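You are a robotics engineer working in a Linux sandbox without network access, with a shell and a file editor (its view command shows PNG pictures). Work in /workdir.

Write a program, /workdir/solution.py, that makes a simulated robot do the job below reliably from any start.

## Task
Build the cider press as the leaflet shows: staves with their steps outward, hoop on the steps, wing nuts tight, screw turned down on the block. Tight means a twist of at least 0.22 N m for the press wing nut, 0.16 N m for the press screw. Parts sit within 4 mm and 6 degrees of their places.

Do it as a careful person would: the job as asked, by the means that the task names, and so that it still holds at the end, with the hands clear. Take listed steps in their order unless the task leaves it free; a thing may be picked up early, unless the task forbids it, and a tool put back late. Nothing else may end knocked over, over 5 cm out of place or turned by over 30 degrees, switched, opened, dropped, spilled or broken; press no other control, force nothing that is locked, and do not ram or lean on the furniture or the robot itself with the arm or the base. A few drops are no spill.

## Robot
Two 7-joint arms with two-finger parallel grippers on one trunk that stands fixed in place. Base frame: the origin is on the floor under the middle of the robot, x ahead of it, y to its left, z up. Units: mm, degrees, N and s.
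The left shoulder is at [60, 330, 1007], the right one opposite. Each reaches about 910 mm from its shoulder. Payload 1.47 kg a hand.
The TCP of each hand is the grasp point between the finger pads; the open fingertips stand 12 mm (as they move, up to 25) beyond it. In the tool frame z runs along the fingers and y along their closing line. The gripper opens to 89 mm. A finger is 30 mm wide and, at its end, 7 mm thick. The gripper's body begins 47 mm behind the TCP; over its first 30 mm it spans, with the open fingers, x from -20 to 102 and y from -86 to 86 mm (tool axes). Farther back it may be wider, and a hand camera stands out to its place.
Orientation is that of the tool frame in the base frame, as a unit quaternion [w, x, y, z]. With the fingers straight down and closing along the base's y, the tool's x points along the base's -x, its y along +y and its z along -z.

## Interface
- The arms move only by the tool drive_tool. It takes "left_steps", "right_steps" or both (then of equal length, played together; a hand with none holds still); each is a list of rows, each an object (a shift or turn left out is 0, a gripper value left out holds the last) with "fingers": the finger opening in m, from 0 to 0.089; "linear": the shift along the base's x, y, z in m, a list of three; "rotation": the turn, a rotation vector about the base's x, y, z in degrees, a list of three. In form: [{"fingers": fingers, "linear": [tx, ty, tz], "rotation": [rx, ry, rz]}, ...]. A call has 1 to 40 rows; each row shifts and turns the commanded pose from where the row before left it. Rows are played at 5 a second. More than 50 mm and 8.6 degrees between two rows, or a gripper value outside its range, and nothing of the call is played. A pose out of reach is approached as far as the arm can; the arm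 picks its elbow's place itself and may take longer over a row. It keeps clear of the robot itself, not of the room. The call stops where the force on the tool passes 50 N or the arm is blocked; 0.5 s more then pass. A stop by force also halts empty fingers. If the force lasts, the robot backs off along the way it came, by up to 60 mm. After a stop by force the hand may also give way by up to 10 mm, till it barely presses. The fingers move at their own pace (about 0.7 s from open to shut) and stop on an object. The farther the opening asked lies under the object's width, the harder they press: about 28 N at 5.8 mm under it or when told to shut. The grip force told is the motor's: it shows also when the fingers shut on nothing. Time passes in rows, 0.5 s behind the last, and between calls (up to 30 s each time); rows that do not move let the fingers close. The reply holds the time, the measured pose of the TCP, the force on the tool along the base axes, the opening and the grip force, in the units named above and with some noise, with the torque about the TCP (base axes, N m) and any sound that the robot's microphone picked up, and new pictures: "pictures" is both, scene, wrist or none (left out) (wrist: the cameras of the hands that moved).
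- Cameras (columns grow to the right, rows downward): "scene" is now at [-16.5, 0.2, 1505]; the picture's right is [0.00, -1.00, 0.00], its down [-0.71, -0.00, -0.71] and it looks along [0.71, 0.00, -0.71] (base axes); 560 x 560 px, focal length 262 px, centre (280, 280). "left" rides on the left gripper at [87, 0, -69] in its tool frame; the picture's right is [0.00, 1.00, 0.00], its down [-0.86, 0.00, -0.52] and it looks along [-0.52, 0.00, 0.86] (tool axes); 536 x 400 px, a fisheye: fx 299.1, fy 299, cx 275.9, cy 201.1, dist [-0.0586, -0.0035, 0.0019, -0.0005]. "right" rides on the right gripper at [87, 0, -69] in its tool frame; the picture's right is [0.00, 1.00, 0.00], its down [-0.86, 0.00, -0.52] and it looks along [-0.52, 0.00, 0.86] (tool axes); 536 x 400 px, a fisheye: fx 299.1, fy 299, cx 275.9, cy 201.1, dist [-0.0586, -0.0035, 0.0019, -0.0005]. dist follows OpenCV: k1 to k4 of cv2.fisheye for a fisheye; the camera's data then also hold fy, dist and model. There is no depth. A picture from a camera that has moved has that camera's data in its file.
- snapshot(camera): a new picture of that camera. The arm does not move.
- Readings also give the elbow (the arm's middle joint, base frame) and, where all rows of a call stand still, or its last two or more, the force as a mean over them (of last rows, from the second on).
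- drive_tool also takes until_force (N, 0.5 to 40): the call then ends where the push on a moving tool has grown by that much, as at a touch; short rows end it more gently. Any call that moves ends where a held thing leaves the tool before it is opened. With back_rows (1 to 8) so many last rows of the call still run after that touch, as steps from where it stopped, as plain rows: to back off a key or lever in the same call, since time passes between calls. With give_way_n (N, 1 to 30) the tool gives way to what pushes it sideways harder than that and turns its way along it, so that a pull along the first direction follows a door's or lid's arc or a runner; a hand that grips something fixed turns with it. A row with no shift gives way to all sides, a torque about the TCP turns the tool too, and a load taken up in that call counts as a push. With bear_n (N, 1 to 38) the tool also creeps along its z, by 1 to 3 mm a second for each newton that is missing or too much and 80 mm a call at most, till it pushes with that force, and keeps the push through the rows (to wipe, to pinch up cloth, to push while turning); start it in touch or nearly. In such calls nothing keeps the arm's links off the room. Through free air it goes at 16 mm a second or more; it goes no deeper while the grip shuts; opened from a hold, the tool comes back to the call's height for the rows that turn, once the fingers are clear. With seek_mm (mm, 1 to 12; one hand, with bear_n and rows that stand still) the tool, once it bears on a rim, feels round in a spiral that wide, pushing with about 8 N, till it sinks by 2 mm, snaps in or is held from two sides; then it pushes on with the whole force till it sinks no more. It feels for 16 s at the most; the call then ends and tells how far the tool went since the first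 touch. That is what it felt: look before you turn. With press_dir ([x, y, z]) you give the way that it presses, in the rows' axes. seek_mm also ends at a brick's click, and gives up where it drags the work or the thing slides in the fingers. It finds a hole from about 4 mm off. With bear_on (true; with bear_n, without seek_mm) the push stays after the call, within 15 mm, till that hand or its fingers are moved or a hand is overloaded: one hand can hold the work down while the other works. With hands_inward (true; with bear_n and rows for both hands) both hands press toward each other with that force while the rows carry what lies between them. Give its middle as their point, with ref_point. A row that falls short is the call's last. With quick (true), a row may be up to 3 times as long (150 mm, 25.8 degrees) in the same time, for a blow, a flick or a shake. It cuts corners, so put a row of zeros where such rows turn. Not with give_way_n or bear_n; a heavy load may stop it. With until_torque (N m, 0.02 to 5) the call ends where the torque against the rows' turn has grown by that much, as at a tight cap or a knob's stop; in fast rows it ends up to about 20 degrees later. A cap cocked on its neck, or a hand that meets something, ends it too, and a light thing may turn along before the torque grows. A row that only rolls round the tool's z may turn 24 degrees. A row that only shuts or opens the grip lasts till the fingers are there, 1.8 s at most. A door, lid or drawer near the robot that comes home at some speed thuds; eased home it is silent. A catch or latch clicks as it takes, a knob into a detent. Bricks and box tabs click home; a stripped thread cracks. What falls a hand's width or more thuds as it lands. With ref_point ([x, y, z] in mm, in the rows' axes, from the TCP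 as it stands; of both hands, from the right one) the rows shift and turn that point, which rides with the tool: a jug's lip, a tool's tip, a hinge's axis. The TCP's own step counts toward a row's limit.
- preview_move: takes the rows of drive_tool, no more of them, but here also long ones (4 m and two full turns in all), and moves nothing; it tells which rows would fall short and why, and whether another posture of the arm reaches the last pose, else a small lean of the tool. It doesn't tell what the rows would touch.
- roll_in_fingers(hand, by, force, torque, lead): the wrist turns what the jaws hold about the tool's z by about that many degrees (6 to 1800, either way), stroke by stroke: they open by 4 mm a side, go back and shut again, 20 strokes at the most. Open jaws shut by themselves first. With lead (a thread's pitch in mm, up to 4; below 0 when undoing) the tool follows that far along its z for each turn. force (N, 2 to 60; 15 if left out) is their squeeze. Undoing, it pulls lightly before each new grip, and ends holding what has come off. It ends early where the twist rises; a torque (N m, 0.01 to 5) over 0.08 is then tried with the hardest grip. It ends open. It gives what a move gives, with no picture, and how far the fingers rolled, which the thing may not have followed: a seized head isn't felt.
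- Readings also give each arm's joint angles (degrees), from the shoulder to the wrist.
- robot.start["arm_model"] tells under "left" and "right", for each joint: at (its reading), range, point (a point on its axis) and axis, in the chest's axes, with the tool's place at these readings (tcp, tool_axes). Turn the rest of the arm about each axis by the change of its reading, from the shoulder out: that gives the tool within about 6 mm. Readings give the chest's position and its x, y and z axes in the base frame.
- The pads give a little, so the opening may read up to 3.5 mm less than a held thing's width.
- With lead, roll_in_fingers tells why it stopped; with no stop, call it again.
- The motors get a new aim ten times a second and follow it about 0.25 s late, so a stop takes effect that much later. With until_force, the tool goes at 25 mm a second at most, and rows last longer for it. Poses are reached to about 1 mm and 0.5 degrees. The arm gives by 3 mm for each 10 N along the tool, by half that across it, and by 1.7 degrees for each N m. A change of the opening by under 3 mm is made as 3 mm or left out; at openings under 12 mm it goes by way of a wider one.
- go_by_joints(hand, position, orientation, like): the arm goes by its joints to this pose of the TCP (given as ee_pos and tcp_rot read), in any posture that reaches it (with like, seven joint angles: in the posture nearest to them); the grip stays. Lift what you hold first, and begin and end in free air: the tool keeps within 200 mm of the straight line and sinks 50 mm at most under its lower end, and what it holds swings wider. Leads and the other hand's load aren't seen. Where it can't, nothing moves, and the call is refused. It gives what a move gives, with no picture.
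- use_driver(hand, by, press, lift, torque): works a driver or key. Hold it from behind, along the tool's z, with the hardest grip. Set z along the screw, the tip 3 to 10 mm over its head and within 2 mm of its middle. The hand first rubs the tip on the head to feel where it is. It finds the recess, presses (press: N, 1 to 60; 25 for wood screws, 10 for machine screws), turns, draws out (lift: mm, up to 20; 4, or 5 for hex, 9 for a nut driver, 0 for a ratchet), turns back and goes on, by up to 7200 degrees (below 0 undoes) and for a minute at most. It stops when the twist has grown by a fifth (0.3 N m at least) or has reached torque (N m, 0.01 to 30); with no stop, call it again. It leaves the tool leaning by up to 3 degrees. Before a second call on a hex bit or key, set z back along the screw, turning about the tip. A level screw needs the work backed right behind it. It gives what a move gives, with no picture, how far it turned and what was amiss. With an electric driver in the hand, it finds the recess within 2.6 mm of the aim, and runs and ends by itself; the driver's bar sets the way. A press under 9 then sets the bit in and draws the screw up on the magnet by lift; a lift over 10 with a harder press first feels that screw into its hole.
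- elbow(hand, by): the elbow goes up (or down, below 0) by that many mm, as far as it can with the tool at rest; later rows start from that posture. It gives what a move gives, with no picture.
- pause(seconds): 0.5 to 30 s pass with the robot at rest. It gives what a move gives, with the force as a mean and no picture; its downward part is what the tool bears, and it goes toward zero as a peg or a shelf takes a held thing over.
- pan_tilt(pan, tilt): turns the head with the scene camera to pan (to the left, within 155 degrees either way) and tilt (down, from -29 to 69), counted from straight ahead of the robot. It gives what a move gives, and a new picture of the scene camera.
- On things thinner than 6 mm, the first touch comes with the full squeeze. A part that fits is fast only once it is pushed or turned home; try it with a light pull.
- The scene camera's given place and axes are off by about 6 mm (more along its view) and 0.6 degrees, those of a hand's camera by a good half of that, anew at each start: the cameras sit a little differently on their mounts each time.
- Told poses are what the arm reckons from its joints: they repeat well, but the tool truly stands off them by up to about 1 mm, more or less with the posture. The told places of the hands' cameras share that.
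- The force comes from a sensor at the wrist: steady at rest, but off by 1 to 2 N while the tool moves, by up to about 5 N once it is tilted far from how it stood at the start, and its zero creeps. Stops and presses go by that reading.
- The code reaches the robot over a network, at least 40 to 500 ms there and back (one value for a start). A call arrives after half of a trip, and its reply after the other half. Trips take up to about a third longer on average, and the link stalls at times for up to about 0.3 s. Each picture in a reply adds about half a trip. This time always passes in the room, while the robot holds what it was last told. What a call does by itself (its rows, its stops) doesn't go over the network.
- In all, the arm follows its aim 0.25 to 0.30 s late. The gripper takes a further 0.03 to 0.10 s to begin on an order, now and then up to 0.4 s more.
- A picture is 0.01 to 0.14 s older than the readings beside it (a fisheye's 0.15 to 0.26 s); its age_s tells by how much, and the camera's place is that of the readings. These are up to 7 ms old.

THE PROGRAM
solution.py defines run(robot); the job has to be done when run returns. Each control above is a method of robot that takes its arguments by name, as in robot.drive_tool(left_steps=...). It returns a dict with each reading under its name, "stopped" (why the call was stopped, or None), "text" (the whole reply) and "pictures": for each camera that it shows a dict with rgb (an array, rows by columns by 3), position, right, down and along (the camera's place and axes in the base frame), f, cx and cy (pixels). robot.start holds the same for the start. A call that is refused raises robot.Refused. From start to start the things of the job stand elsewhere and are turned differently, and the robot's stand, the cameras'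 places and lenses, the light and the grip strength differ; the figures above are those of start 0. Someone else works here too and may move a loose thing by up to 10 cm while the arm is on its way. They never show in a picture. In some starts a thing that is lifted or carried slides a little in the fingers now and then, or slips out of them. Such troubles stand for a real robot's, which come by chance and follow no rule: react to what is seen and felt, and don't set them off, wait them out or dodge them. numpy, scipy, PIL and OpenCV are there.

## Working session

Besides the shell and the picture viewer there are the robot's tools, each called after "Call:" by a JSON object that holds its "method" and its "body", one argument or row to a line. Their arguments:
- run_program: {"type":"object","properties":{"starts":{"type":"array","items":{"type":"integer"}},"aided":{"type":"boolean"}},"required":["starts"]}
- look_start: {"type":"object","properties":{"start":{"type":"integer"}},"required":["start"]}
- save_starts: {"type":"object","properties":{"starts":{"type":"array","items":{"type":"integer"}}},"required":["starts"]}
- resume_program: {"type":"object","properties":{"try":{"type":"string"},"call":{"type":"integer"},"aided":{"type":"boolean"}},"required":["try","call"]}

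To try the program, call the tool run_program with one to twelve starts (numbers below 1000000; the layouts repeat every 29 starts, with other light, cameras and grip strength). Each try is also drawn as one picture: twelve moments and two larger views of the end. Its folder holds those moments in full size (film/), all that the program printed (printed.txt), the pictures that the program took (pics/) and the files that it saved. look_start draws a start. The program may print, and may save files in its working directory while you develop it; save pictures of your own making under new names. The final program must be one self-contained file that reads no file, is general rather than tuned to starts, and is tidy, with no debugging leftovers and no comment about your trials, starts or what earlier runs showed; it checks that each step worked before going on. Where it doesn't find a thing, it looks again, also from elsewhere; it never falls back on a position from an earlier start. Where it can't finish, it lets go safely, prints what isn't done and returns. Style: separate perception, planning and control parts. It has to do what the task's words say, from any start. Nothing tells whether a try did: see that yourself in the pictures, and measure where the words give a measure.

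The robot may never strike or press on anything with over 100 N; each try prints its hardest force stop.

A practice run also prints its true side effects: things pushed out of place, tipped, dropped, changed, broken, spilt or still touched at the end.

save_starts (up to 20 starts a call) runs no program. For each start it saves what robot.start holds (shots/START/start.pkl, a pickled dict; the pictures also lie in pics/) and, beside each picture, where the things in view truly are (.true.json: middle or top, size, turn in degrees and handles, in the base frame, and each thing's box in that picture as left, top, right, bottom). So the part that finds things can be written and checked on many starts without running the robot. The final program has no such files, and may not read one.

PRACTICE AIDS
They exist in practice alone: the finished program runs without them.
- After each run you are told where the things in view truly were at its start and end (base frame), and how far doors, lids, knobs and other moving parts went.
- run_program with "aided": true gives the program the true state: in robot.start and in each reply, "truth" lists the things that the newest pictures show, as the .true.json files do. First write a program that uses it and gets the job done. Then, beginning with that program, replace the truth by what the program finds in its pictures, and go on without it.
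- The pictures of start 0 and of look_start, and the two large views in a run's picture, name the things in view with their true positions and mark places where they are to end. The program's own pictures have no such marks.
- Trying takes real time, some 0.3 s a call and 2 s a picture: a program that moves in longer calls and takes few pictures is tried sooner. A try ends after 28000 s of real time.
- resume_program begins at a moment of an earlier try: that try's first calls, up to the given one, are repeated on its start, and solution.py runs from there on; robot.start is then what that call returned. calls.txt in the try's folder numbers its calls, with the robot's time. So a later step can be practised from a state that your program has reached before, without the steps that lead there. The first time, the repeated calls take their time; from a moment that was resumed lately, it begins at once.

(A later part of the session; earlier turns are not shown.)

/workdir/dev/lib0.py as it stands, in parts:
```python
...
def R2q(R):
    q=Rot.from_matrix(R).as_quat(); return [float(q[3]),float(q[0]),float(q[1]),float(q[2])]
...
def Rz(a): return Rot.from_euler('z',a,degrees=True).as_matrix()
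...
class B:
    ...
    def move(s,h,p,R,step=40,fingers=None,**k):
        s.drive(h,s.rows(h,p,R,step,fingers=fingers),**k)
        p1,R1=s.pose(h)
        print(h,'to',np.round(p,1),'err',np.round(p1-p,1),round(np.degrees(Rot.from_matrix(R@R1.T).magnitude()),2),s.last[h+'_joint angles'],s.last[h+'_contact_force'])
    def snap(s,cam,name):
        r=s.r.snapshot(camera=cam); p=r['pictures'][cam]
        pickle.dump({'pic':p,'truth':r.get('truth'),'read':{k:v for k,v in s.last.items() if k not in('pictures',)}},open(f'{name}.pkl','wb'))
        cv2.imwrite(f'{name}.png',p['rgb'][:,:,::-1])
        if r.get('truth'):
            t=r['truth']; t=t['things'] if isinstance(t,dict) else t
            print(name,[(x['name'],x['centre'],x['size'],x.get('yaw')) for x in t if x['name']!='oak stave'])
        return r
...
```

Call:
{"method": "run_program", "body": {
  "starts": [1],
  "aided": true
}}

```text
start 1: the program ran to its end; ended at 24 s after 16 calls; force stops 0; side effects: none; picture: runs/003_start1/film.png
truly, at the start (base frame, mm): oak stave middle [551.0, 302.0, 806.0], turned -92.0 degrees; oak stave middle [597.0, 301.0, 806.0], turned -92.0 degrees; oak stave middle [643.0, 299.0, 806.0], turned -92.0 degrees; oak stave middle [549.0, 250.0, 806.0], turned -92.0 degrees; oak stave middle [595.0, 249.0, 806.0], turned -92.0 degrees; oak stave middle [641.0, 247.0, 806.0], turned -92.0 degrees; oak stave middle [599.0, -189.0, 806.0], turned -113.0 degrees; oak stave middle [642.0, -208.0, 806.0], turned -113.0 degrees; oak stave middle [684.0, -226.0, 806.0], turned -113.0 degrees; oak stave middle [579.0, -237.0, 806.0], turned -113.0 degrees; oak stave middle [621.0, -255.0, 806.0], turned -113.0 degrees; oak stave middle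 [663.0, -274.0, 806.0], turned -113.0 degrees; basket hoop middle [793.0, 288.0, 751.0], turned -92.0 degrees; pressing block middle [803.0, -237.0, 805.0], turned -86.0 degrees; crossbeam middle [558.0, 33.0, 753.0], turned -101.0 degrees; brass collar middle [582.0, 400.0, 744.0], turned -59.0 degrees
truly, at the end (base frame, mm): oak stave middle [551.0, 302.0, 806.0], turned -92.0 degrees; oak stave middle [597.0, 301.0, 806.0], turned -92.0 degrees; oak stave middle [643.0, 299.0, 806.0], turned -92.0 degrees; oak stave middle [549.0, 250.0, 806.0], turned -92.0 degrees; oak stave middle [595.0, 249.0, 806.0], turned -92.0 degrees; oak stave middle [641.0, 247.0, 806.0], turned -92.0 degrees; oak stave middle [599.0, -189.0, 806.0], turned -113.0 degrees; oak stave middle [642.0, -208.0, 806.0], turned -113.0 degrees; oak stave middle [684.0, -226.0, 806.0], turned -113.0 degrees; oak stave middle [579.0, -237.0, 806.0], turned -113.0 degrees; oak stave middle [621.0, -255.0, 806.0], turned -113.0 degrees; oak stave middle [663.0, -274.0, 806.0], turned -113.0 degrees; basket hoop middle [793.0, 288.0, 751.0], turned -92.0 degrees; pressing block middle [803.0, -237.0, 805.0], turned -86.0 degrees; crossbeam middle [558.0, 33.0, 753.0], turned -101.0 degrees; brass collar middle [582.0, 400.0, 744.0], turned -59.0 degrees
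': -113.0, 'tilt': 0, 'foot_top_z': [746.0, 866.0]}, {'name': 'oak stave', 'centre': [579.0, -237.0, 806.0], 'size': [28.0, 14.0, 120.0], 'yaw': -113.0, 'tilt': 0, 'foot_top_z': [746.0, 866.0]}, {'name': 'oak stave', 'centre': [621.0, -255.0, 806.0], 'size': [28.0, 14.0, 120.0], 'yaw': -113.0, 'tilt': 0, 'foot_top_z': [746.0, 866.0]}, {'name': 'oak stave', 'centre': [663.0, -274.0, 806.0], 'size': [28.0, 14.0, 120.0], 'yaw': -113.0, 'tilt': 0, 'foot_top_z': [746.0, 866.0]}, {'name': 'basket hoop', 'centre': [793.0, 288.0, 751.0], 'size': [204.0, 154.0, 22.0], 'yaw': -92.0, 'tilt': 0, 'foot_top_z': [740.0, 762.0]}, {'name': 'pressing block', 'centre': [803.0, -237.0, 805.0], 'size': [119.0, 119.0, 130.0], 'yaw': -86.0, 'tilt': 0, 'foot_top_z': [740.0, 870.0]}, {'name': 'crossbeam', 'centre': [558.0, 33.0, 753.0], 'size': [284.0, 36.0, 26.0], 'yaw': -101.0, 'tilt': 0, 'foot_top_z': [740.0, 766.0]}, {'name': 'brass collar', 'centre': [582.0, 400.0, 744.0], 'size': [26.0, 26.0, 8.0], 'yaw': -59.0, 'tilt': 0, 'foot_top_z': [740.0, 748.0]}]
left to [ 600  100 1150] err [-0.1 -0.5  0.7] 0.36 [41.2, 41.2, -51.7, 34.8, 33.8, 112.8, -168.0] [0.0, -0.2, 0.9]
left to [ 789.5   30.  1073.4] err [-148.5   54.9   58.4] 15.42 [33.2, 48.9, -47.4, 22.1, 36.7, 110.1, -164.9] [0.2, 0.2, 0.1]
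leaf0 [('basket hoop', [793.0, 288.0, 751.0], [204.0, 154.0, 22.0], -92.0), ('pressing block', [803.0, -237.0, 805.0], [119.0, 119.0, 130.0], -86.0), ('crossbeam', [558.0, 33.0, 753.0], [284.0, 36.0, 26.0], -101.0), ('brass collar', [582.0, 400.0, 744.0], [26.0, 26.0, 8.0], -59.0)]
left to [ 680.6    0.  1035.9] err [-39.5  84.9  94.7] 19.59 [33.3, 48.9, -47.5, 22.2, 36.8, 110.1, -165.0] [0.5, 0.1, -0.4]
top0 [('basket hoop', [793.0, 288.0, 751.0], [204.0, 154.0, 22.0], -92.0), ('pressing block', [803.0, -237.0, 805.0], [119.0, 119.0, 130.0], -86.0), ('crossbeam', [558.0, 33.0, 753.0], [284.0, 36.0, 26.0], -101.0), ('brass collar', [582.0, 400.0, 744.0], [26.0, 26.0, 8.0], -59.0)]
left to [ 400  450 1150] err [-0.3 -0.5  0.8] 0.5 [63.0, -44.3, -48.1, 104.5, -32.5, 105.7, -165.7] [0.6, -0.4, -0.2]
right to [ 682.8 -400.   939. ] err [-0.4  0.8 -0.5] 0.17 [-2.5, 56.1, -9.8, 35.6, 6.1, 103.6, 171.7] [0.7, -0.2, 0.4]
r0 [('basket hoop', [793.0, 288.0, 751.0], [204.0, 154.0, 22.0], -92.0), ('pressing block', [803.0, -237.0, 805.0], [119.0, 119.0, 130.0], -86.0), ('crossbeam', [558.0, 33.0, 753.0], [284.0, 36.0, 26.0], -101.0), ('brass collar', [582.0, 400.0, 744.0], [26.0, 26.0, 8.0], -59.0)]
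```

```bash
cd /workdir; ls -R runs/003_start1; cat runs/003_start1/calls.txt; cut -c1-700 runs/003_start1/printed.txt
```

```text
runs/003_start1:
calls.txt
film
film.png
leaf0.pkl
leaf0.png
pics
printed.txt
r0.pkl
r0.png
s0.pkl
s0.png
solution.py
top0.pkl
top0.png

runs/003_start1/film:
00_0s.png
01_5s.png
02_5s.png
03_6s.png
04_6s.png
05_8s.png
06_8s.png
07_14s.png
08_14s.png
09_20s.png
10_20s.png
11_24s.png

runs/003_start1/pics:
000_left.json
000_left.png
000_right.json
000_right.png
000_scene.json
000_scene.png
003_scene.json
003_scene.png
004_scene.json
004_scene.png
005_scene.json
005_scene.png
010_left.json
010_left.png
013_left.json
013_left.png
018_right.json
018_right.png
1 2.6 s drive_tool
2 4.4 s drive_tool
3 4.5 s snapshot
4 6.4 s pan_tilt
5 8.3 s pan_tilt
6 11.7 s drive_tool
7 13.1 s drive_tool
8 14.2 s pause
9 14.3 s snapshot
10 15.9 s drive_tool
11 17.1 s pause
12 17.1 s snapshot
13 20.3 s drive_tool
14 23.0 s drive_tool
15 24.1 s pause
16 24.2 s snapshot
dict_keys(['stopped', 'text', 'time', 'left_ee_pos', 'left_tcp_rot', 'left_contact_force', 'left_wrist_torque', 'left_grip_width', 'left_grasp_force', 'left_joint angles', 'left_elbow', 'right_ee_pos', 'right_tcp_rot', 'right_contact_force', 'right_wrist_torque', 'right_grip_width', 'right_grasp_force', 'right_joint angles', 'right_elbow', 'chest position', 'chest axes', 'head pan, tilt', 'truth', 'pictures', 'arm_model'])
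[{'name': 'oak stave', 'centre': [551.0, 302.0, 806.0], 'size': [28.0, 14.0, 120.0], 'yaw': -92.0, 'tilt': 0, 'foot_top_z': [746.0, 866.0]}, {'name': 'oak stave', 'centre': [597.0, 301.0, 806.0], 'size': [28.0, 14.0, 120.0], 'yaw': -92.0, 'tilt': 0, 'foot_top_z': [746.0, 866.0]}, {'name': 'oak stave', 'centre': [643.0, 299.0, 806.0], 'size': [28.0, 14.0, 120.0], 'yaw': -92.0, 'tilt': 0, 'foot_top_z': [746.0, 866.0]}, {'name': 'oak stave', 'centre': [549.0, 250.0, 806.0], 'size': [28.0, 14.0, 120.0], 'yaw': -92.0, 'tilt': 0, 'foot_top_z': [746.0, 866.0]}, {'name': 'oak stave', 'centre': [595.0, 249.0, 806.0], 'size': [28.0, 14.0, 120.0], 'yaw': -92.0, 'tilt': 0, 'foot_top_z': [746.0, 866.0]},
left to [ 400  450 1150] err [-0.5 -0.4  0. ] 0.11 [75.2, -54.2, -47.7, 103.3, -40.9, 113.2, -156.5] [0.4, 0.2, -0.4]
right to [ 400 -450 1150] err [ 0.4  0.9 -0.7] 0.16 [-0.9, -21.3, -13.8, 107.3, -5.1, 93.4, 166.0] [0.0, 0.1, 0.0]
time: 4.4
left_ee_pos: [399.6, 449.7, 1150.0]
left_tcp_rot: [0.001, 0.0, 1.0, 0.0]
left_contact_force: [0.3, 0.0, -0.1]
left_wrist_torque: [0.0, 0.04, 0.0]
left_grip_width: 88.8
left_grasp_force: 0.1
left_joint angles: [75.2, -54.2, -47.8, 103.3, -40.9, 113.2, -156.5]
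left_elbow: [42.0, 550.0, 1207.1]
right_ee_pos: [400.4, -449.1, 1149.3]
right_tcp_rot: [0.0, 0.001, 1.0, -0.001]
right_contact_force: [0.0, 0.1, 0.0]
right_wrist_torque: [0.0, -0.02, 0.0]
right_grip_width: 88.8
right_grasp_force: 0.1
right_joint angles: [-0.9, -21.3, -13.8, 107.3, -5.1, 93.4, 166.0]
right_elbow: [1.0, -342.1, 1299.0]
right joints allow a turn about the tool's z of: [10.0, -360.0]
chest position: [0.1, -0.1, 1007.0]
chest axes: [[1.0, 0.0, -0.0001], [0.0, 1.0, 0.0], [0.0001, 0.0, 1.0]]
head pan, tilt: [3.9, 42.4]
s0 [('basket hoop', [793.0, 288.0, 751.0], [204.0, 154.0, 22.0], -92.0), ('pressing block', [803.0, -237.0, 805.0], [119.0, 119.0, 130.0], -86.0), ('crossbeam', [558.0, 33.0, 753.0], [284.0, 36.0, 26.0], -101.0), ('brass collar', [582.0, 400.0, 744.0], [26.0, 26.0, 8.0], -59.0)]
dict_keys(['stopped', 'text', 'taken', 'truth', 'pictures']) taken
time: 6.4
left_ee_pos: [399.5, 449.8, 1150.0]
left_tcp_rot: [0.001, 0.0, 1.0, 0.0]
left_contact_force: [0.3, 0.1, -0.3]
left_wrist_torque: [-0.01, 0.05, 0.0]
left_grip_width: 88.8
left_grasp_force: 0.0
left_joint angles: [75.2, -54.2, -47.7, 103.3, -40.9, 113.2, -156.5]
left_elbow: [42.0, 550.0, 1207.1]
right_ee_pos: [400.7, -449.6, 1149.8]
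right_tcp_rot: [0.0, 0.0, 1.0, 0.0]
right_contact_force: [0.1, 0.1, 0.2]
right_wrist_torque: [-0.01, 0.01, 0.0]
right_grip_width: 88.8
right_grasp_force: 0.0
right_joint angles: [-0.9, -21.1, -13.9, 107.0, -5.0, 93.5, 165.8]
right_elbow: [2.0, -342.3, 1299.0]
chest position: [0.0, -0.1, 1007.0]
chest axes: [[1.0, 0.0, 0.0], [0.0, 1.0, 0.0], [0.0, 0.0, 1.0]]
head pan, tilt: [-60.0, 45.0] [{'name': 'oak stave', 'centre': [551.0, 302.0, 806.0], 'size': [28.0, 14.0, 120.0], 'yaw': -92.0, 'tilt': 0, 'foot_top_z': [746.0, 866.0]}, {'name': 'oak stave', 'centre': [597.0, 301.0, 806.0], 'size': [28.0, 14.0, 120.0], 'yaw': -92.0, 'tilt': 0, 'foot_top_z': [746.0, 866.0]}, {'name': 'oak stave', 'centre': [643.0, 299.0, 806.0], 'size': [28.0, 14.0, 120.0], 'yaw': -92.0, 'tilt': 0, 'foot_top_z': [746.0, 866.0]}, {'name': 'oak stave', 'centre': [549.0, 250.0, 806.0], 'size': [28.0, 14.0, 120.0], 'yaw': -92.0, 'tilt': 0, 'foot_top_z': [746.0, 866.0]}, {'name': 'oak stave', 'centre': [595.0, 249.0, 806.0], 'size': [28.0, 14.0, 120.0], 'yaw': -92.0, 'tilt': 0, 
left to [ 600  100 1150] err [-0.1 -0.5  0.7] 0.36 [41.2, 41.2, -51.7, 34.8, 33.8, 112.8, -168.0] [0.0, -0.2, 0.9]
left to [ 789.5   30.  1073.4] err [-148.5   54.9   58.4] 15.42 [33.2, 48.9, -47.4, 22.1, 36.7, 110.1, -164.9] [0.2, 0.2, 0.1]
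leaf0 [('basket hoop', [793.0, 288.0, 751.0], [204.0, 154.0, 22.0], -92.0), ('pressing block', [803.0, -237.0, 805.0], [119.0, 119.0, 130.0], -86.0), ('crossbeam', [558.0, 33.0, 753.0], [284.0, 36.0, 26.0], -101.0), ('brass collar', [582.0, 400.0, 744.0], [26.0, 26.0, 8.0], -59.0)]
left to [ 680.6    0.  1035.9] err [-39.5  84.9  94.7] 19.59 [33.3, 48.9, -47.5, 22.2, 36.8, 110.1, -165.0] [0.5, 0.1, -0.4]
top0 [('basket hoop', [793.0, 288.0, 751.0], [204.0, 154.0, 22.0], -92.0), ('pressing block', [803.0, -237.0, 805.0], [119.0, 119.0, 130.0], -86.0), ('crossbeam', [558.0, 33.0, 753.0], [284.0, 36.0, 26.0], -101.0), ('brass collar', [582.0, 400.0, 744.0], [26.0, 26.0, 8.0], -59.0)]
left to [ 400  450 1150] err [-0.3 -0.5  0.8] 0.5 [63.0, -44.3, -48.1, 104.5, -32.5, 105.7, -165.7] [0.6, -0.4, -0.2]
right to [ 682.8 -400.   939. ] err [-0.4  0.8 -0.5] 0.17 [-2.5, 56.1, -9.8, 35.6, 6.1, 103.6, 171.7] [0.7, -0.2, 0.4]
r0 [('basket hoop', [793.0, 288.0, 751.0], [204.0, 154.0, 22.0], -92.0), ('pressing block', [803.0, -237.0, 805.0], [119.0, 119.0, 130.0], -86.0), ('crossbeam', [558.0, 33.0, 753.0], [284.0, 36.0, 26.0], -101.0), ('brass collar', [582.0, 400.0, 744.0], [26.0, 26.0, 8.0], -59.0)]
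```

```bash
cd /workdir; cat > dev/mont.py <<'EOF'
import sys
from PIL import Image
# mont.py out cols scale files...   (hand pictures are turned upright with flag r:)
out,cols,sc=sys.argv[1],int(sys.argv[2]),float(sys.argv[3])
ims=[]
for f in sys.argv[4:]:
    crop=None
    if '@' in f: f,c=f.split('@'); crop=tuple(map(int,c.split(',')))
    rot=f.startswith('r:'); f=f[2:] if rot else f
    m=Image.open(f).convert('RGB')
    if crop: m=m.crop(crop)
    if rot: m=m.rotate(180)
    ims.append(m.resize((int(m.width*sc),int(m.height*sc)),Image.BICUBIC))
w=max(m.width for m in ims);h=max(m.height for m in ims)
W=Image.new('RGB',(w*cols,h*((len(ims)+cols-1)//cols)))
for i,m in enumerate(ims): W.paste(m,((i%cols)*w,(i//cols)*h))
W.save(out)
EOF
python3 dev/mont.py v/a.png 2 1.5 r:runs/003_start1/leaf0.png r:runs/003_start1/r0.png runs/003_start1/s0.png@0,100,536,500
```

```text
(no output)
```

View /workdir/v/a.png

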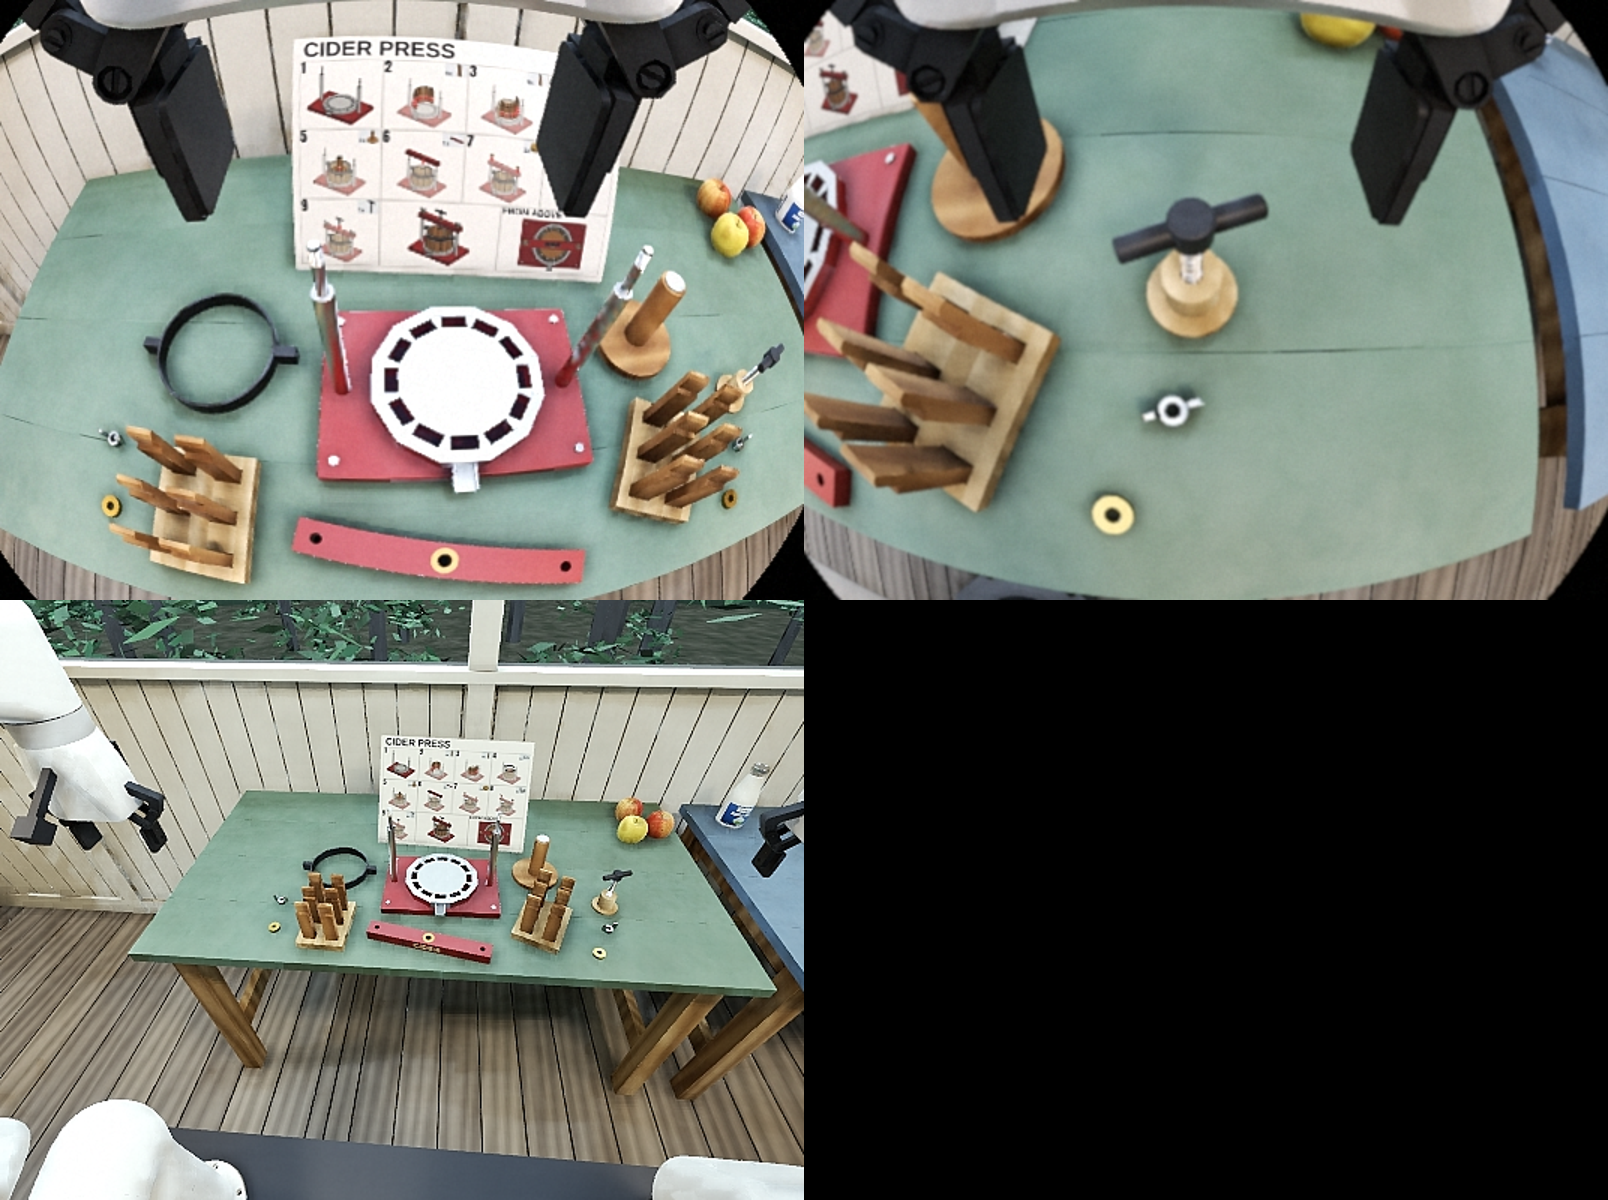

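```bash
cd /workdir; cat > dev/cam.py <<'EOF'
import numpy as np, pickle, cv2, json
class Cam:
    def __init__(s,p):
        s.p=p; s.c=np.array(p['position'],float); s.R=np.array([p['right'],p['down'],p['along']],float)
        s.f=np.array([p['f'],p.get('fy',p['f'])]); s.pp=np.array([p['cx'],p['cy']]); s.k=p.get('dist') if p.get('model')=='fisheye' else None
        s.rgb=p.get('rgb')
    def proj(s,P):
        X=(np.asarray(P,float)-s.c)@s.R.T
        if s.k is None: return X[...,:2]/X[...,2:]*s.f+s.pp
        r=np.hypot(X[...,0],X[...,1])+1e-9; t=np.arctan2(r,X[...,2]); t2=t*t; k=s.k
        td=t*(1+t2*(k[0]+t2*(k[1]+t2*(k[2]+t2*k[3]))))
        return X[...,:2]*(td/r)[...,None]*s.f+s.pp
    def ray(s,uv):
        m=(np.asarray(uv,float)-s.pp)/s.f
        if s.k is None: d=np.concatenate([m,np.ones(m.shape[:-1]+(1,))],-1)
        else:
            td=np.linalg.norm(m,axis=-1)+1e-12; t=td.copy(); k=s.k
            for _ in range(10):
                t2=t*t; t=td/(1+t2*(k[0]+t2*(k[1]+t2*(k[2]+t2*k[3]))))
            d=np.concatenate([m*(np.sin(t)/td)[...,None],np.cos(t)[...,None]],-1)
        d=d@s.R; return d/np.linalg.norm(d,axis=-1,keepdims=True)
    def hit(s,uv,z):
        d=s.ray(uv); return s.c+d*((z-s.c[2])/d[...,2])[...,None]
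    def ortho(s,O,U,V,nu,nv):
        u,v=np.meshgrid(np.arange(nu),np.arange(nv)); P=np.array(O)+u[...,None]*np.array(U)+v[...,None]*np.array(V)
        m=s.proj(P).astype(np.float32); return cv2.remap(s.rgb,m[...,0],m[...,1],cv2.INTER_CUBIC)
def load(f): return Cam(pickle.load(open(f,'rb'))['pic'])
def tri(cams,uvs):
    A=np.zeros((3,3));b=np.zeros(3)
    for c,uv in zip(cams,uvs):
        d=c.ray(uv);M=np.eye(3)-np.outer(d,d);A+=M;b+=M@c.c
    P=np.linalg.solve(A,b); return P,[np.round(c.proj(P)-uv,1) for c,uv in zip(cams,uvs)]
EOF
cat > /tmp/t.py <<'EOF'
import sys; sys.path.insert(0,'/workdir/dev')
from cam import *
L=load('runs/003_start1/leaf0.pkl'); S=load('runs/003_start1/s0.pkl')
l=lambda x,y:np.array([535-x/1.5,399-y/1.5]); s=lambda x,y:np.array([x/1.5,100+(y-600)/1.5])
for n,a,b in [('tray',(457,382),(442,880)),('postL',(315,246),(391,818)),('postR',(647,252),(497,826)),('leafTL',(294,39),(381,736)),('leafBR',(601,281),(522,852)),('leafBL',(294,268),(379,843)),('blk',(674,283),(542,839)),('beam',(444,560),(428,937))]:
    print(n,tri([L,S],[l(*a),s(*b)]))
for st in range(20):
    d=pickle.load(open(f'shots/{st}/start.pkl','rb')); c=Cam(d['pictures']['scene'])
    im=c.ortho([1000,550,765],[0,-1,0],[-1,0,0],1100,560)
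    hsv=cv2.cvtColor(im,cv2.COLOR_RGB2HSV); m=((hsv[...,1]<50)&(hsv[...,2]>150)).astype(np.uint8)
    m[:,:400]=0;m[:,700:]=0;m[:130]=0
    dt=cv2.distanceTransform(m,cv2.DIST_L2,5); y,x=np.unravel_index(dt.argmax(),dt.shape); print(st,1000-y,550-x,dt.max())
EOF
python3 /tmp/t.py
```

```text
tray (array([741.94119849,   7.12790991, 781.90151513]), [array([-4. ,  1.6]), array([-1.6,  0.6])])
postL (array([762.35623242, 131.51520834, 958.12388831]), [array([-5.1, -0.7]), array([-1.6, -0.4])])
postR (array([ 754.76388722, -120.02764427,  960.1910981 ]), [array([ 2.4, -5.3]), array([ 0.9, -2. ])])
leafTL (array([1102.24365219,  199.9316328 ,  995.92526977]), [array([-3.,  2.]), array([-1.4,  0.9])])
leafBR (array([ 908.89107413, -222.57318897,  744.51929918]), [array([-1.9,  2.6]), array([-1. ,  1.3])])
leafBL (array([882.18996774, 189.25229418, 786.74240156]), [array([-3.6, -0.9]), array([-1.6, -0.5])])
blk (array([ 810.66650194, -240.97102479,  869.38490079]), [array([-1.9,  3.4]), array([-0.9,  1.6])])
beam (array([558.31344114,  30.49181048, 782.47062301]), [array([-2.6,  0.6]), array([-1.1,  0.2])])
0 760 3 63.710087
1 779 4 63.5907
2 741 67 11.393799
3 777 6 64.5721
4 762 14 63.710087
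5 790 15 66.510086
6 760 4 63.322487
7 749 6 62.913185
8 758 10 63.128685
9 762 8 63.119385
10 781 26 64.71008
11 776 24 64.91628
12 756 12 63.710087
13 762 11 63.516285
14 778 -1 62.116287
15 749 10 64.0
16 784 19 64.52869
17 756 16 63.516285
18 771 7 64.91628
19 805 -4 11.587599
```

```bash
cd /workdir; cat >> dev/lib0.py <<'EOF'
def T(az,tilt,roll=0):
    a,t=np.radians([az,tilt]); z=np.array([np.sin(t)*np.cos(a),np.sin(t)*np.sin(a),-np.cos(t)]); x=np.array([np.cos(t)*np.cos(a),np.cos(t)*np.sin(a),np.sin(t)])
    return np.column_stack([x,np.cross(z,x),z])@Rz(roll)
SH={'left':np.array([60,330,1007.]),'right':np.array([60,-330,1007.])}
def stretch(h,p,R):
    v=np.array(p)-247*R[:,2]-SH[h]; a=v@R[:,2]; return np.hypot(a,np.linalg.norm(v-a*R[:,2])-76)
CAMP=np.array([87,0,-69.]); CAMA=np.array([-.517,0,.856])
def viewpose(target,dist,az,tilt):
    R=T(az,tilt); return np.array(target,float)-dist*(R@CAMA)-R@CAMP,R
def view(b,h,target,dist,az,tilt,name):
    p,R=viewpose(target,dist,az,tilt); print(name,'stretch',round(stretch(h,p,R)))
    b.move(h,p,R); b.r.pause(seconds=0.5); return b.snap(h,name)
def flip(b,h):
    s=1 if h=='left' else -1
    b.last=b.r.go_by_joints(hand=h,position=[480,s*400,1100],orientation=R2q(T(0,20)),like=[0,-10,0,90,0,100,0])
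    print(b.last['text'])
EOF
cat > dev/e2.py <<'EOF'
def run(robot):
    b=B(robot); b.snap=lambda c,n,f=b.snap:f(c,n)
    flip(b,'left'); flip(b,'right')
    b.snap('scene','s0')
    b.move('left',[760,100,1080],T(-20,70))
    b.move('left',[880,60,1020],T(-15,88)); robot.pause(seconds=.5); b.snap('left','leaf0')
    b.move('left',[880,-10,1030],T(-25,88)); robot.pause(seconds=.5); b.snap('left','leaf1')
    b.move('left',[760,50,1050],T(-25,60))
    view(b,'left',[745,10,770],330,-25,45,'p0')
    view(b,'left',[745,10,770],330,10,60,'p1')
    view(b,'left',[745,10,770],330,-70,60,'p2')
    view(b,'left',[600,275,800],280,0,31,'k0')
    view(b,'left',[600,275,840],220,-60,70,'k1')
    view(b,'left',[600,275,840],220,70,70,'k2')
    view(b,'left',[793,288,750],260,0,35,'h0')
    view(b,'left',[793,288,750],260,0,70,'h1')
    view(b,'left',[620,410,745],260,10,31,'c0')
    b.move('left',[480,400,1100],T(0,20))
    view(b,'right',[745,10,770],400,25,50,'p3')
    view(b,'right',[745,10,770],330,25,45,'p4')
    view(b,'right',[803,-237,800],280,10,45,'b0')
    view(b,'right',[803,-237,820],260,10,80,'b1')
    view(b,'right',[720,-420,780],220,0,31,'w0')
    view(b,'right',[720,-420,780],220,0,80,'w1')
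    view(b,'right',[620,-410,745],200,0,31,'n0')
    view(b,'right',[620,-410,745],200,20,70,'n1')
EOF
sed -i 's/if r.get(.truth.):/if 0:/' dev/lib0.py
cat dev/lib0.py dev/e2.py > solution.py
cat > /tmp/t.py <<'EOF'
exec(open('/workdir/dev/lib0.py').read())
import re
for l in open('/workdir/dev/e2.py'):
    m=re.search(r"view\(b,'(\w+)',(.*),'(\w+)'\)",l)
    if m:
        p,R=viewpose(*eval(m.group(2))); print(m.group(3),p.round(),round(stretch(m.group(1),p,R)))
print(stretch('left',[880,60,1020],T(-15,88)),stretch('left',[880,-10,1030],T(-25,88)))
EOF
python3 /tmp/t.py
```

```text
p0 [662.  49. 980.] 446
p1 [604. -15. 949.] 442
p2 [696. 144. 949.] 493
k0 [562. 275. 976.] 344
k1 [549. 364. 906.] 365
k2 [565. 178. 906.] 493
h0 [744. 288. 903.] 484
h1 [665. 288. 847.] 376
c0 [582. 403. 901.] 342
p3 [ 625.  -46. 1038.] 416
p4 [662. -29. 980.] 454
b0 [ 724. -251.  962.] 447
b1 [ 662. -262.  893.] 370
w0 [ 681. -420.  896.] 441
w1 [ 607. -420.  827.] 326
n0 [ 581. -410.  841.] 337
n1 [ 535. -441.  795.] 287
614.0615827820043 638.5946797976135
```

```bash
cd /workdir; sed -i "s/view(b,'left',\[793,288,750\],260,0,70,'h1')/view(b,'left',[793,288,750],330,0,60,'h1')/; s/view(b,'right',\[803,-237,820\],260,10,80,'b1')/view(b,'right',[803,-237,850],260,10,70,'b1')/; s/330,-70,60,'p2'/360,-70,60,'p2'/; s/840\],220,-60/850],230,-60/; s/840\],220,70/850],230,70/" dev/e2.py; python3 /tmp/t.py; cat dev/lib0.py dev/e2.py > solution.py
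```

```text
p0 [662.  49. 980.] 446
p1 [604. -15. 949.] 442
p2 [691. 158. 975.] 491
k0 [562. 275. 976.] 344
k1 [545. 370. 924.] 365
k2 [563. 172. 924.] 495
h0 [744. 288. 903.] 484
h1 [650. 288. 929.] 340
c0 [582. 403. 901.] 342
p3 [ 625.  -46. 1038.] 416
p4 [662. -29. 980.] 454
b0 [ 724. -251.  962.] 447
b1 [ 677. -259.  947.] 366
w0 [ 681. -420.  896.] 441
w1 [ 607. -420.  827.] 326
n0 [ 581. -410.  841.] 337
n1 [ 535. -441.  795.] 287
614.0615827820043 638.5946797976135
```

Call:
{"method": "run_program", "body": {
  "starts": [1]
}}

```text
start 1: the program ran to its end; ended at 85 s after 63 calls; force stops 0; side effects: none; picture: runs/004_start1/film.png
truly, at the start (base frame, mm): oak stave middle [551.0, 302.0, 806.0], turned -92.0 degrees; oak stave middle [597.0, 301.0, 806.0], turned -92.0 degrees; oak stave middle [643.0, 299.0, 806.0], turned -92.0 degrees; oak stave middle [549.0, 250.0, 806.0], turned -92.0 degrees; oak stave middle [595.0, 249.0, 806.0], turned -92.0 degrees; oak stave middle [641.0, 247.0, 806.0], turned -92.0 degrees; oak stave middle [599.0, -189.0, 806.0], turned -113.0 degrees; oak stave middle [642.0, -208.0, 806.0], turned -113.0 degrees; oak stave middle [684.0, -226.0, 806.0], turned -113.0 degrees; oak stave middle [579.0, -237.0, 806.0], turned -113.0 degrees; oak stave middle [621.0, -255.0, 806.0], turned -113.0 degrees; oak stave middle [663.0, -274.0, 806.0], turned -113.0 degrees; basket hoop middle [793.0, 288.0, 751.0], turned -92.0 degrees; pressing block middle [803.0, -237.0, 805.0], turned -86.0 degrees; crossbeam middle [558.0, 33.0, 753.0], turned -101.0 degrees; brass collar middle [582.0, 400.0, 744.0], turned -59.0 degrees
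truly, at the end (base frame, mm): oak stave middle [551.0, 302.0, 806.0], turned -92.0 degrees; oak stave middle [597.0, 301.0, 806.0], turned -92.0 degrees; oak stave middle [643.0, 299.0, 806.0], turned -92.0 degrees; oak stave middle [549.0, 250.0, 806.0], turned -92.0 degrees; oak stave middle [595.0, 249.0, 806.0], turned -92.0 degrees; oak stave middle [641.0, 247.0, 806.0], turned -92.0 degrees; oak stave middle [599.0, -189.0, 806.0], turned -113.0 degrees; oak stave middle [642.0, -208.0, 806.0], turned -113.0 degrees; oak stave middle [684.0, -226.0, 806.0], turned -113.0 degrees; oak stave middle [579.0, -237.0, 806.0], turned -113.0 degrees; oak stave middle [621.0, -255.0, 806.0], turned -113.0 degrees; oak stave middle [663.0, -274.0, 806.0], turned -113.0 degrees; basket hoop middle [793.0, 288.0, 751.0], turned -92.0 degrees; pressing block middle [803.0, -237.0, 805.0], turned -86.0 degrees; crossbeam middle [558.0, 33.0, 753.0], turned -101.0 degrees; brass collar middle [582.0, 400.0, 744.0], turned -59.0 degrees
.7, 0.9]
left to [ 760   50 1050] err [-0.7 -1.5 -1.4] 0.13 [9.3, 27.7, 11.7, 98.3, -18.8, -5.6, 11.4] [0.8, -1.9, 0.6]
p0 stretch 446
left to [661.8  48.8 980.1] err [ 0.6 -0.   1.2] 0.21 [12.9, 16.3, 10.8, 115.7, -18.3, 3.5, 14.9] [1.0, -1.1, 0.9]
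p1 stretch 442
left to [604.1 -14.8 949.1] err [-0.3  0.4  0.1] 0.23 [93.2, 33.9, -61.2, 112.5, -58.9, 20.7, 108.4] [-0.7, -1.1, 0.3]
p2 stretch 491
left to [691.1 158.1 975.4] err [-0.2  0.6 -0. ] 0.11 [14.4, 69.6, -59.1, 47.0, -66.2, -90.8, 81.9] [2.4, -1.7, 1.3]
k0 stretch 344
left to [561.6 275.  976. ] err [-0.2 -0.7  1.1] 0.42 [71.0, 47.0, -98.7, 111.8, -109.5, -59.2, 131.1] [0.3, -0.4, 0.2]
k1 stretch 365
left to [545.4 369.6 923.7] err [ 0.1 -0.2 -0.3] 0.23 [-7.2, 47.1, -34.4, 106.6, -89.4, -94.7, 31.0] [2.0, -1.7, 1.5]
k2 stretch 495
left to [562.6 172.3 923.7] err [-0.3  0.4 -0.6] 0.02 [43.9, 69.1, -8.0, 49.3, 124.1, -94.7, -57.9] [-2.4, 1.3, -1.1]
h0 stretch 484
left to [743.8 288.  903. ] err [-0.3 -1.7  0.9] 0.4 [-8.6, 50.9, 33.6, 59.6, 136.3, -44.2, -150.2] [0.1, -0.6, 0.3]
h1 stretch 340
left to [649.9 288.  929.1] err [-0.8 -1.2 -0. ] 0.27 [67.1, 22.6, -61.4, 121.1, 162.1, 12.2, -141.4] [0.2, -0.5, 0.6]
c0 stretch 342
left to [582.1 403.3 901. ] err [1.3 2.3 0.4] 0.15 [75.6, 24.7, -81.0, 133.9, 63.7, 20.2, -44.7] [-0.2, -0.2, 0.4]
left to [ 480  400 1100] err [-0.8 -0.1 -1. ] 0.3 [106.4, 40.8, -136.1, 124.0, 40.0, 72.6, -40.5] [0.1, -0.4, -0.1]
p3 stretch 416
right to [ 625.   -46.  1037.5] err [ 0.6 -2.1 -0. ] 0.46 [47.5, 5.7, -20.9, 123.8, 3.1, 1.0, -0.8] [0.5, 1.6, -0.1]
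p4 stretch 454
right to [661.8 -28.8 980.1] err [-0.5  1.3 -0.5] 0.18 [39.9, 17.9, -12.6, 114.1, 12.0, 3.5, -7.1] [0.8, 1.2, -0.4]
b0 stretch 447
right to [ 724.4 -250.9  961.5] err [0.  2.1 0.4] 0.09 [12.1, 18.8, -2.5, 114.7, 26.9, 1.8, -26.5] [1.0, 0.7, 0.2]
b1 stretch 366
right to [ 676.9 -259.2  947.1] err [ 0.2 -1.4 -0.3] 0.31 [-35.1, 32.5, 46.9, 134.6, 6.9, -48.6, -27.4] [0.1, 1.3, -0.6]
w0 stretch 441
right to [ 681.5 -420.   896. ] err [0.1 0.  0.4] 0.41 [-13.8, 19.3, 5.9, 117.5, 12.8, 12.6, -20.7] [0.3, 0.9, 0.0]
w1 stretch 326
right to [ 607.1 -420.   827.1] err [-0.6  0.  -0.1] 0.6 [-58.7, 66.0, 42.8, 137.7, -22.0, -74.1, -41.8] [0.2, 1.7, 0.3]
n0 stretch 337
right to [ 581.4 -410.   841. ] err [-0.2  0.3 -0.1] 0.24 [-28.7, 12.6, 23.5, 139.7, 28.4, -2.6, -36.0] [-0.4, 0.9, 0.0]
n1 stretch 287
right to [ 535.  -440.9  795.4] err [ 0.5 -0.1  0.6] 0.19 [-103.7, 79.3, 57.9, 149.3, -28.4, -26.2, -73.7] [0.3, 1.1, -0.3]
```

```bash
cd /workdir; R=runs/004_start1; python3 dev/mont.py v/a.png 1 3 $R/leaf0.png; grep -n "to \[" $R/printed.txt | head -4; grep joint $R/printed.txt
```

```text
41:left to [ 760  100 1080] err [0.3 0.7 0.8] 0.14 [12.0, 23.9, 5.5, 105.9, -6.1, -19.5, 2.6] [0.7, -1.6, 1.2]
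42:left to [ 880   60 1020] err [ 0.2 -0.4 -1.2] 0.13 [24.6, 65.9, -10.5, 58.9, 9.7, -32.0, 1.6] [0.3, -1.3, 1.2]
43:left to [ 880  -10 1030] err [0.2 0.4 0.9] 0.24 [19.7, 74.0, 1.9, 40.8, -12.5, -23.0, 9.5] [1.0, -1.7, 0.9]
44:left to [ 760   50 1050] err [-0.7 -1.5 -1.4] 0.13 [9.3, 27.7, 11.7, 98.3, -18.8, -5.6, 11.4] [0.8, -1.9, 0.6]
left_joint angles: [-38.1, -28.0, 21.1, 126.0, 17.8, 61.9, -23.5]
right_joint angles: [-11.9, 10.4, -31.2, 80.4, 5.4, 90.7, 137.4]
left_joint angles: [-38.1, -27.9, 21.1, 125.9, 17.8, 61.9, -23.5]
right_joint angles: [29.7, -31.4, -31.6, 125.8, -17.9, 62.1, 5.0]
```

View /workdir/v/a.png

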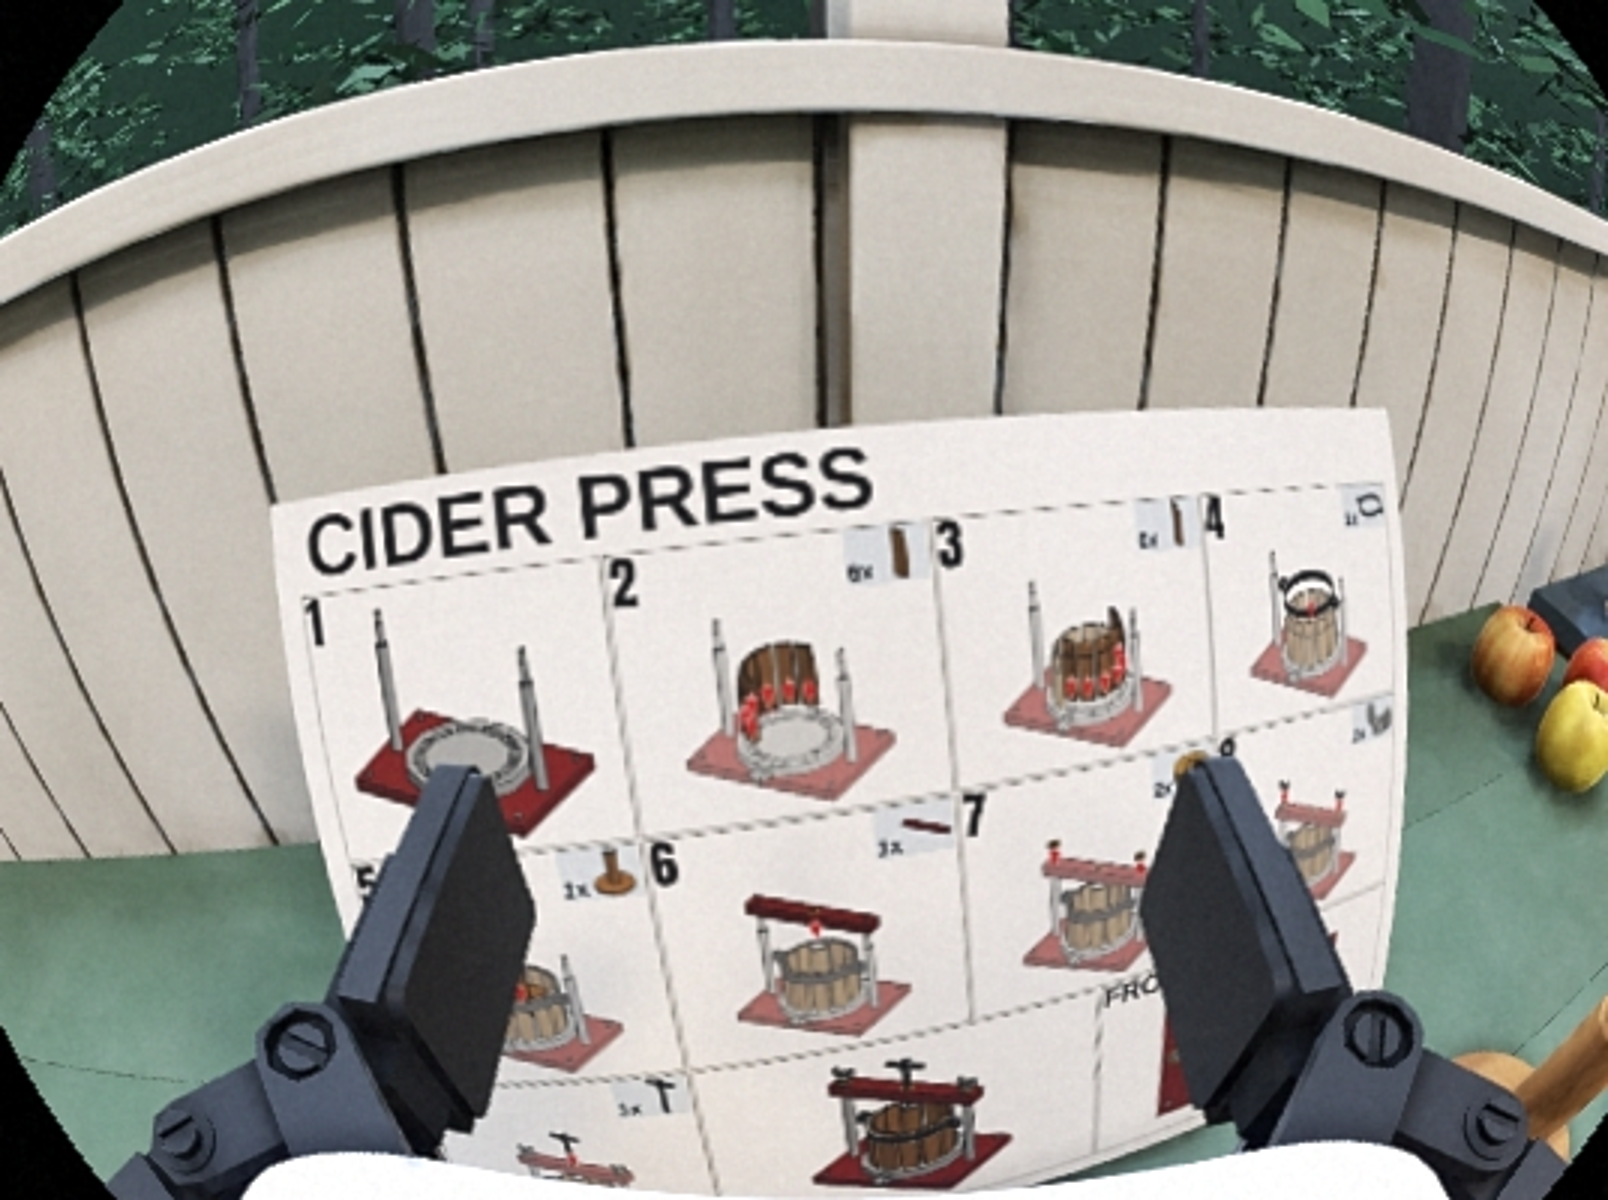

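```bash
cd /workdir; R=runs/004_start1; python3 dev/mont.py v/a.png 3 1.2 $R/{p0,p1,p2,p3,k0,k1,k2,h0,h1}.png;  python3 dev/mont.py v/b.png 3 1.2 $R/{c0,b0,b1,w0,w1,n0,n1,p4,leaf1}.png
```

```text
(no output)
```

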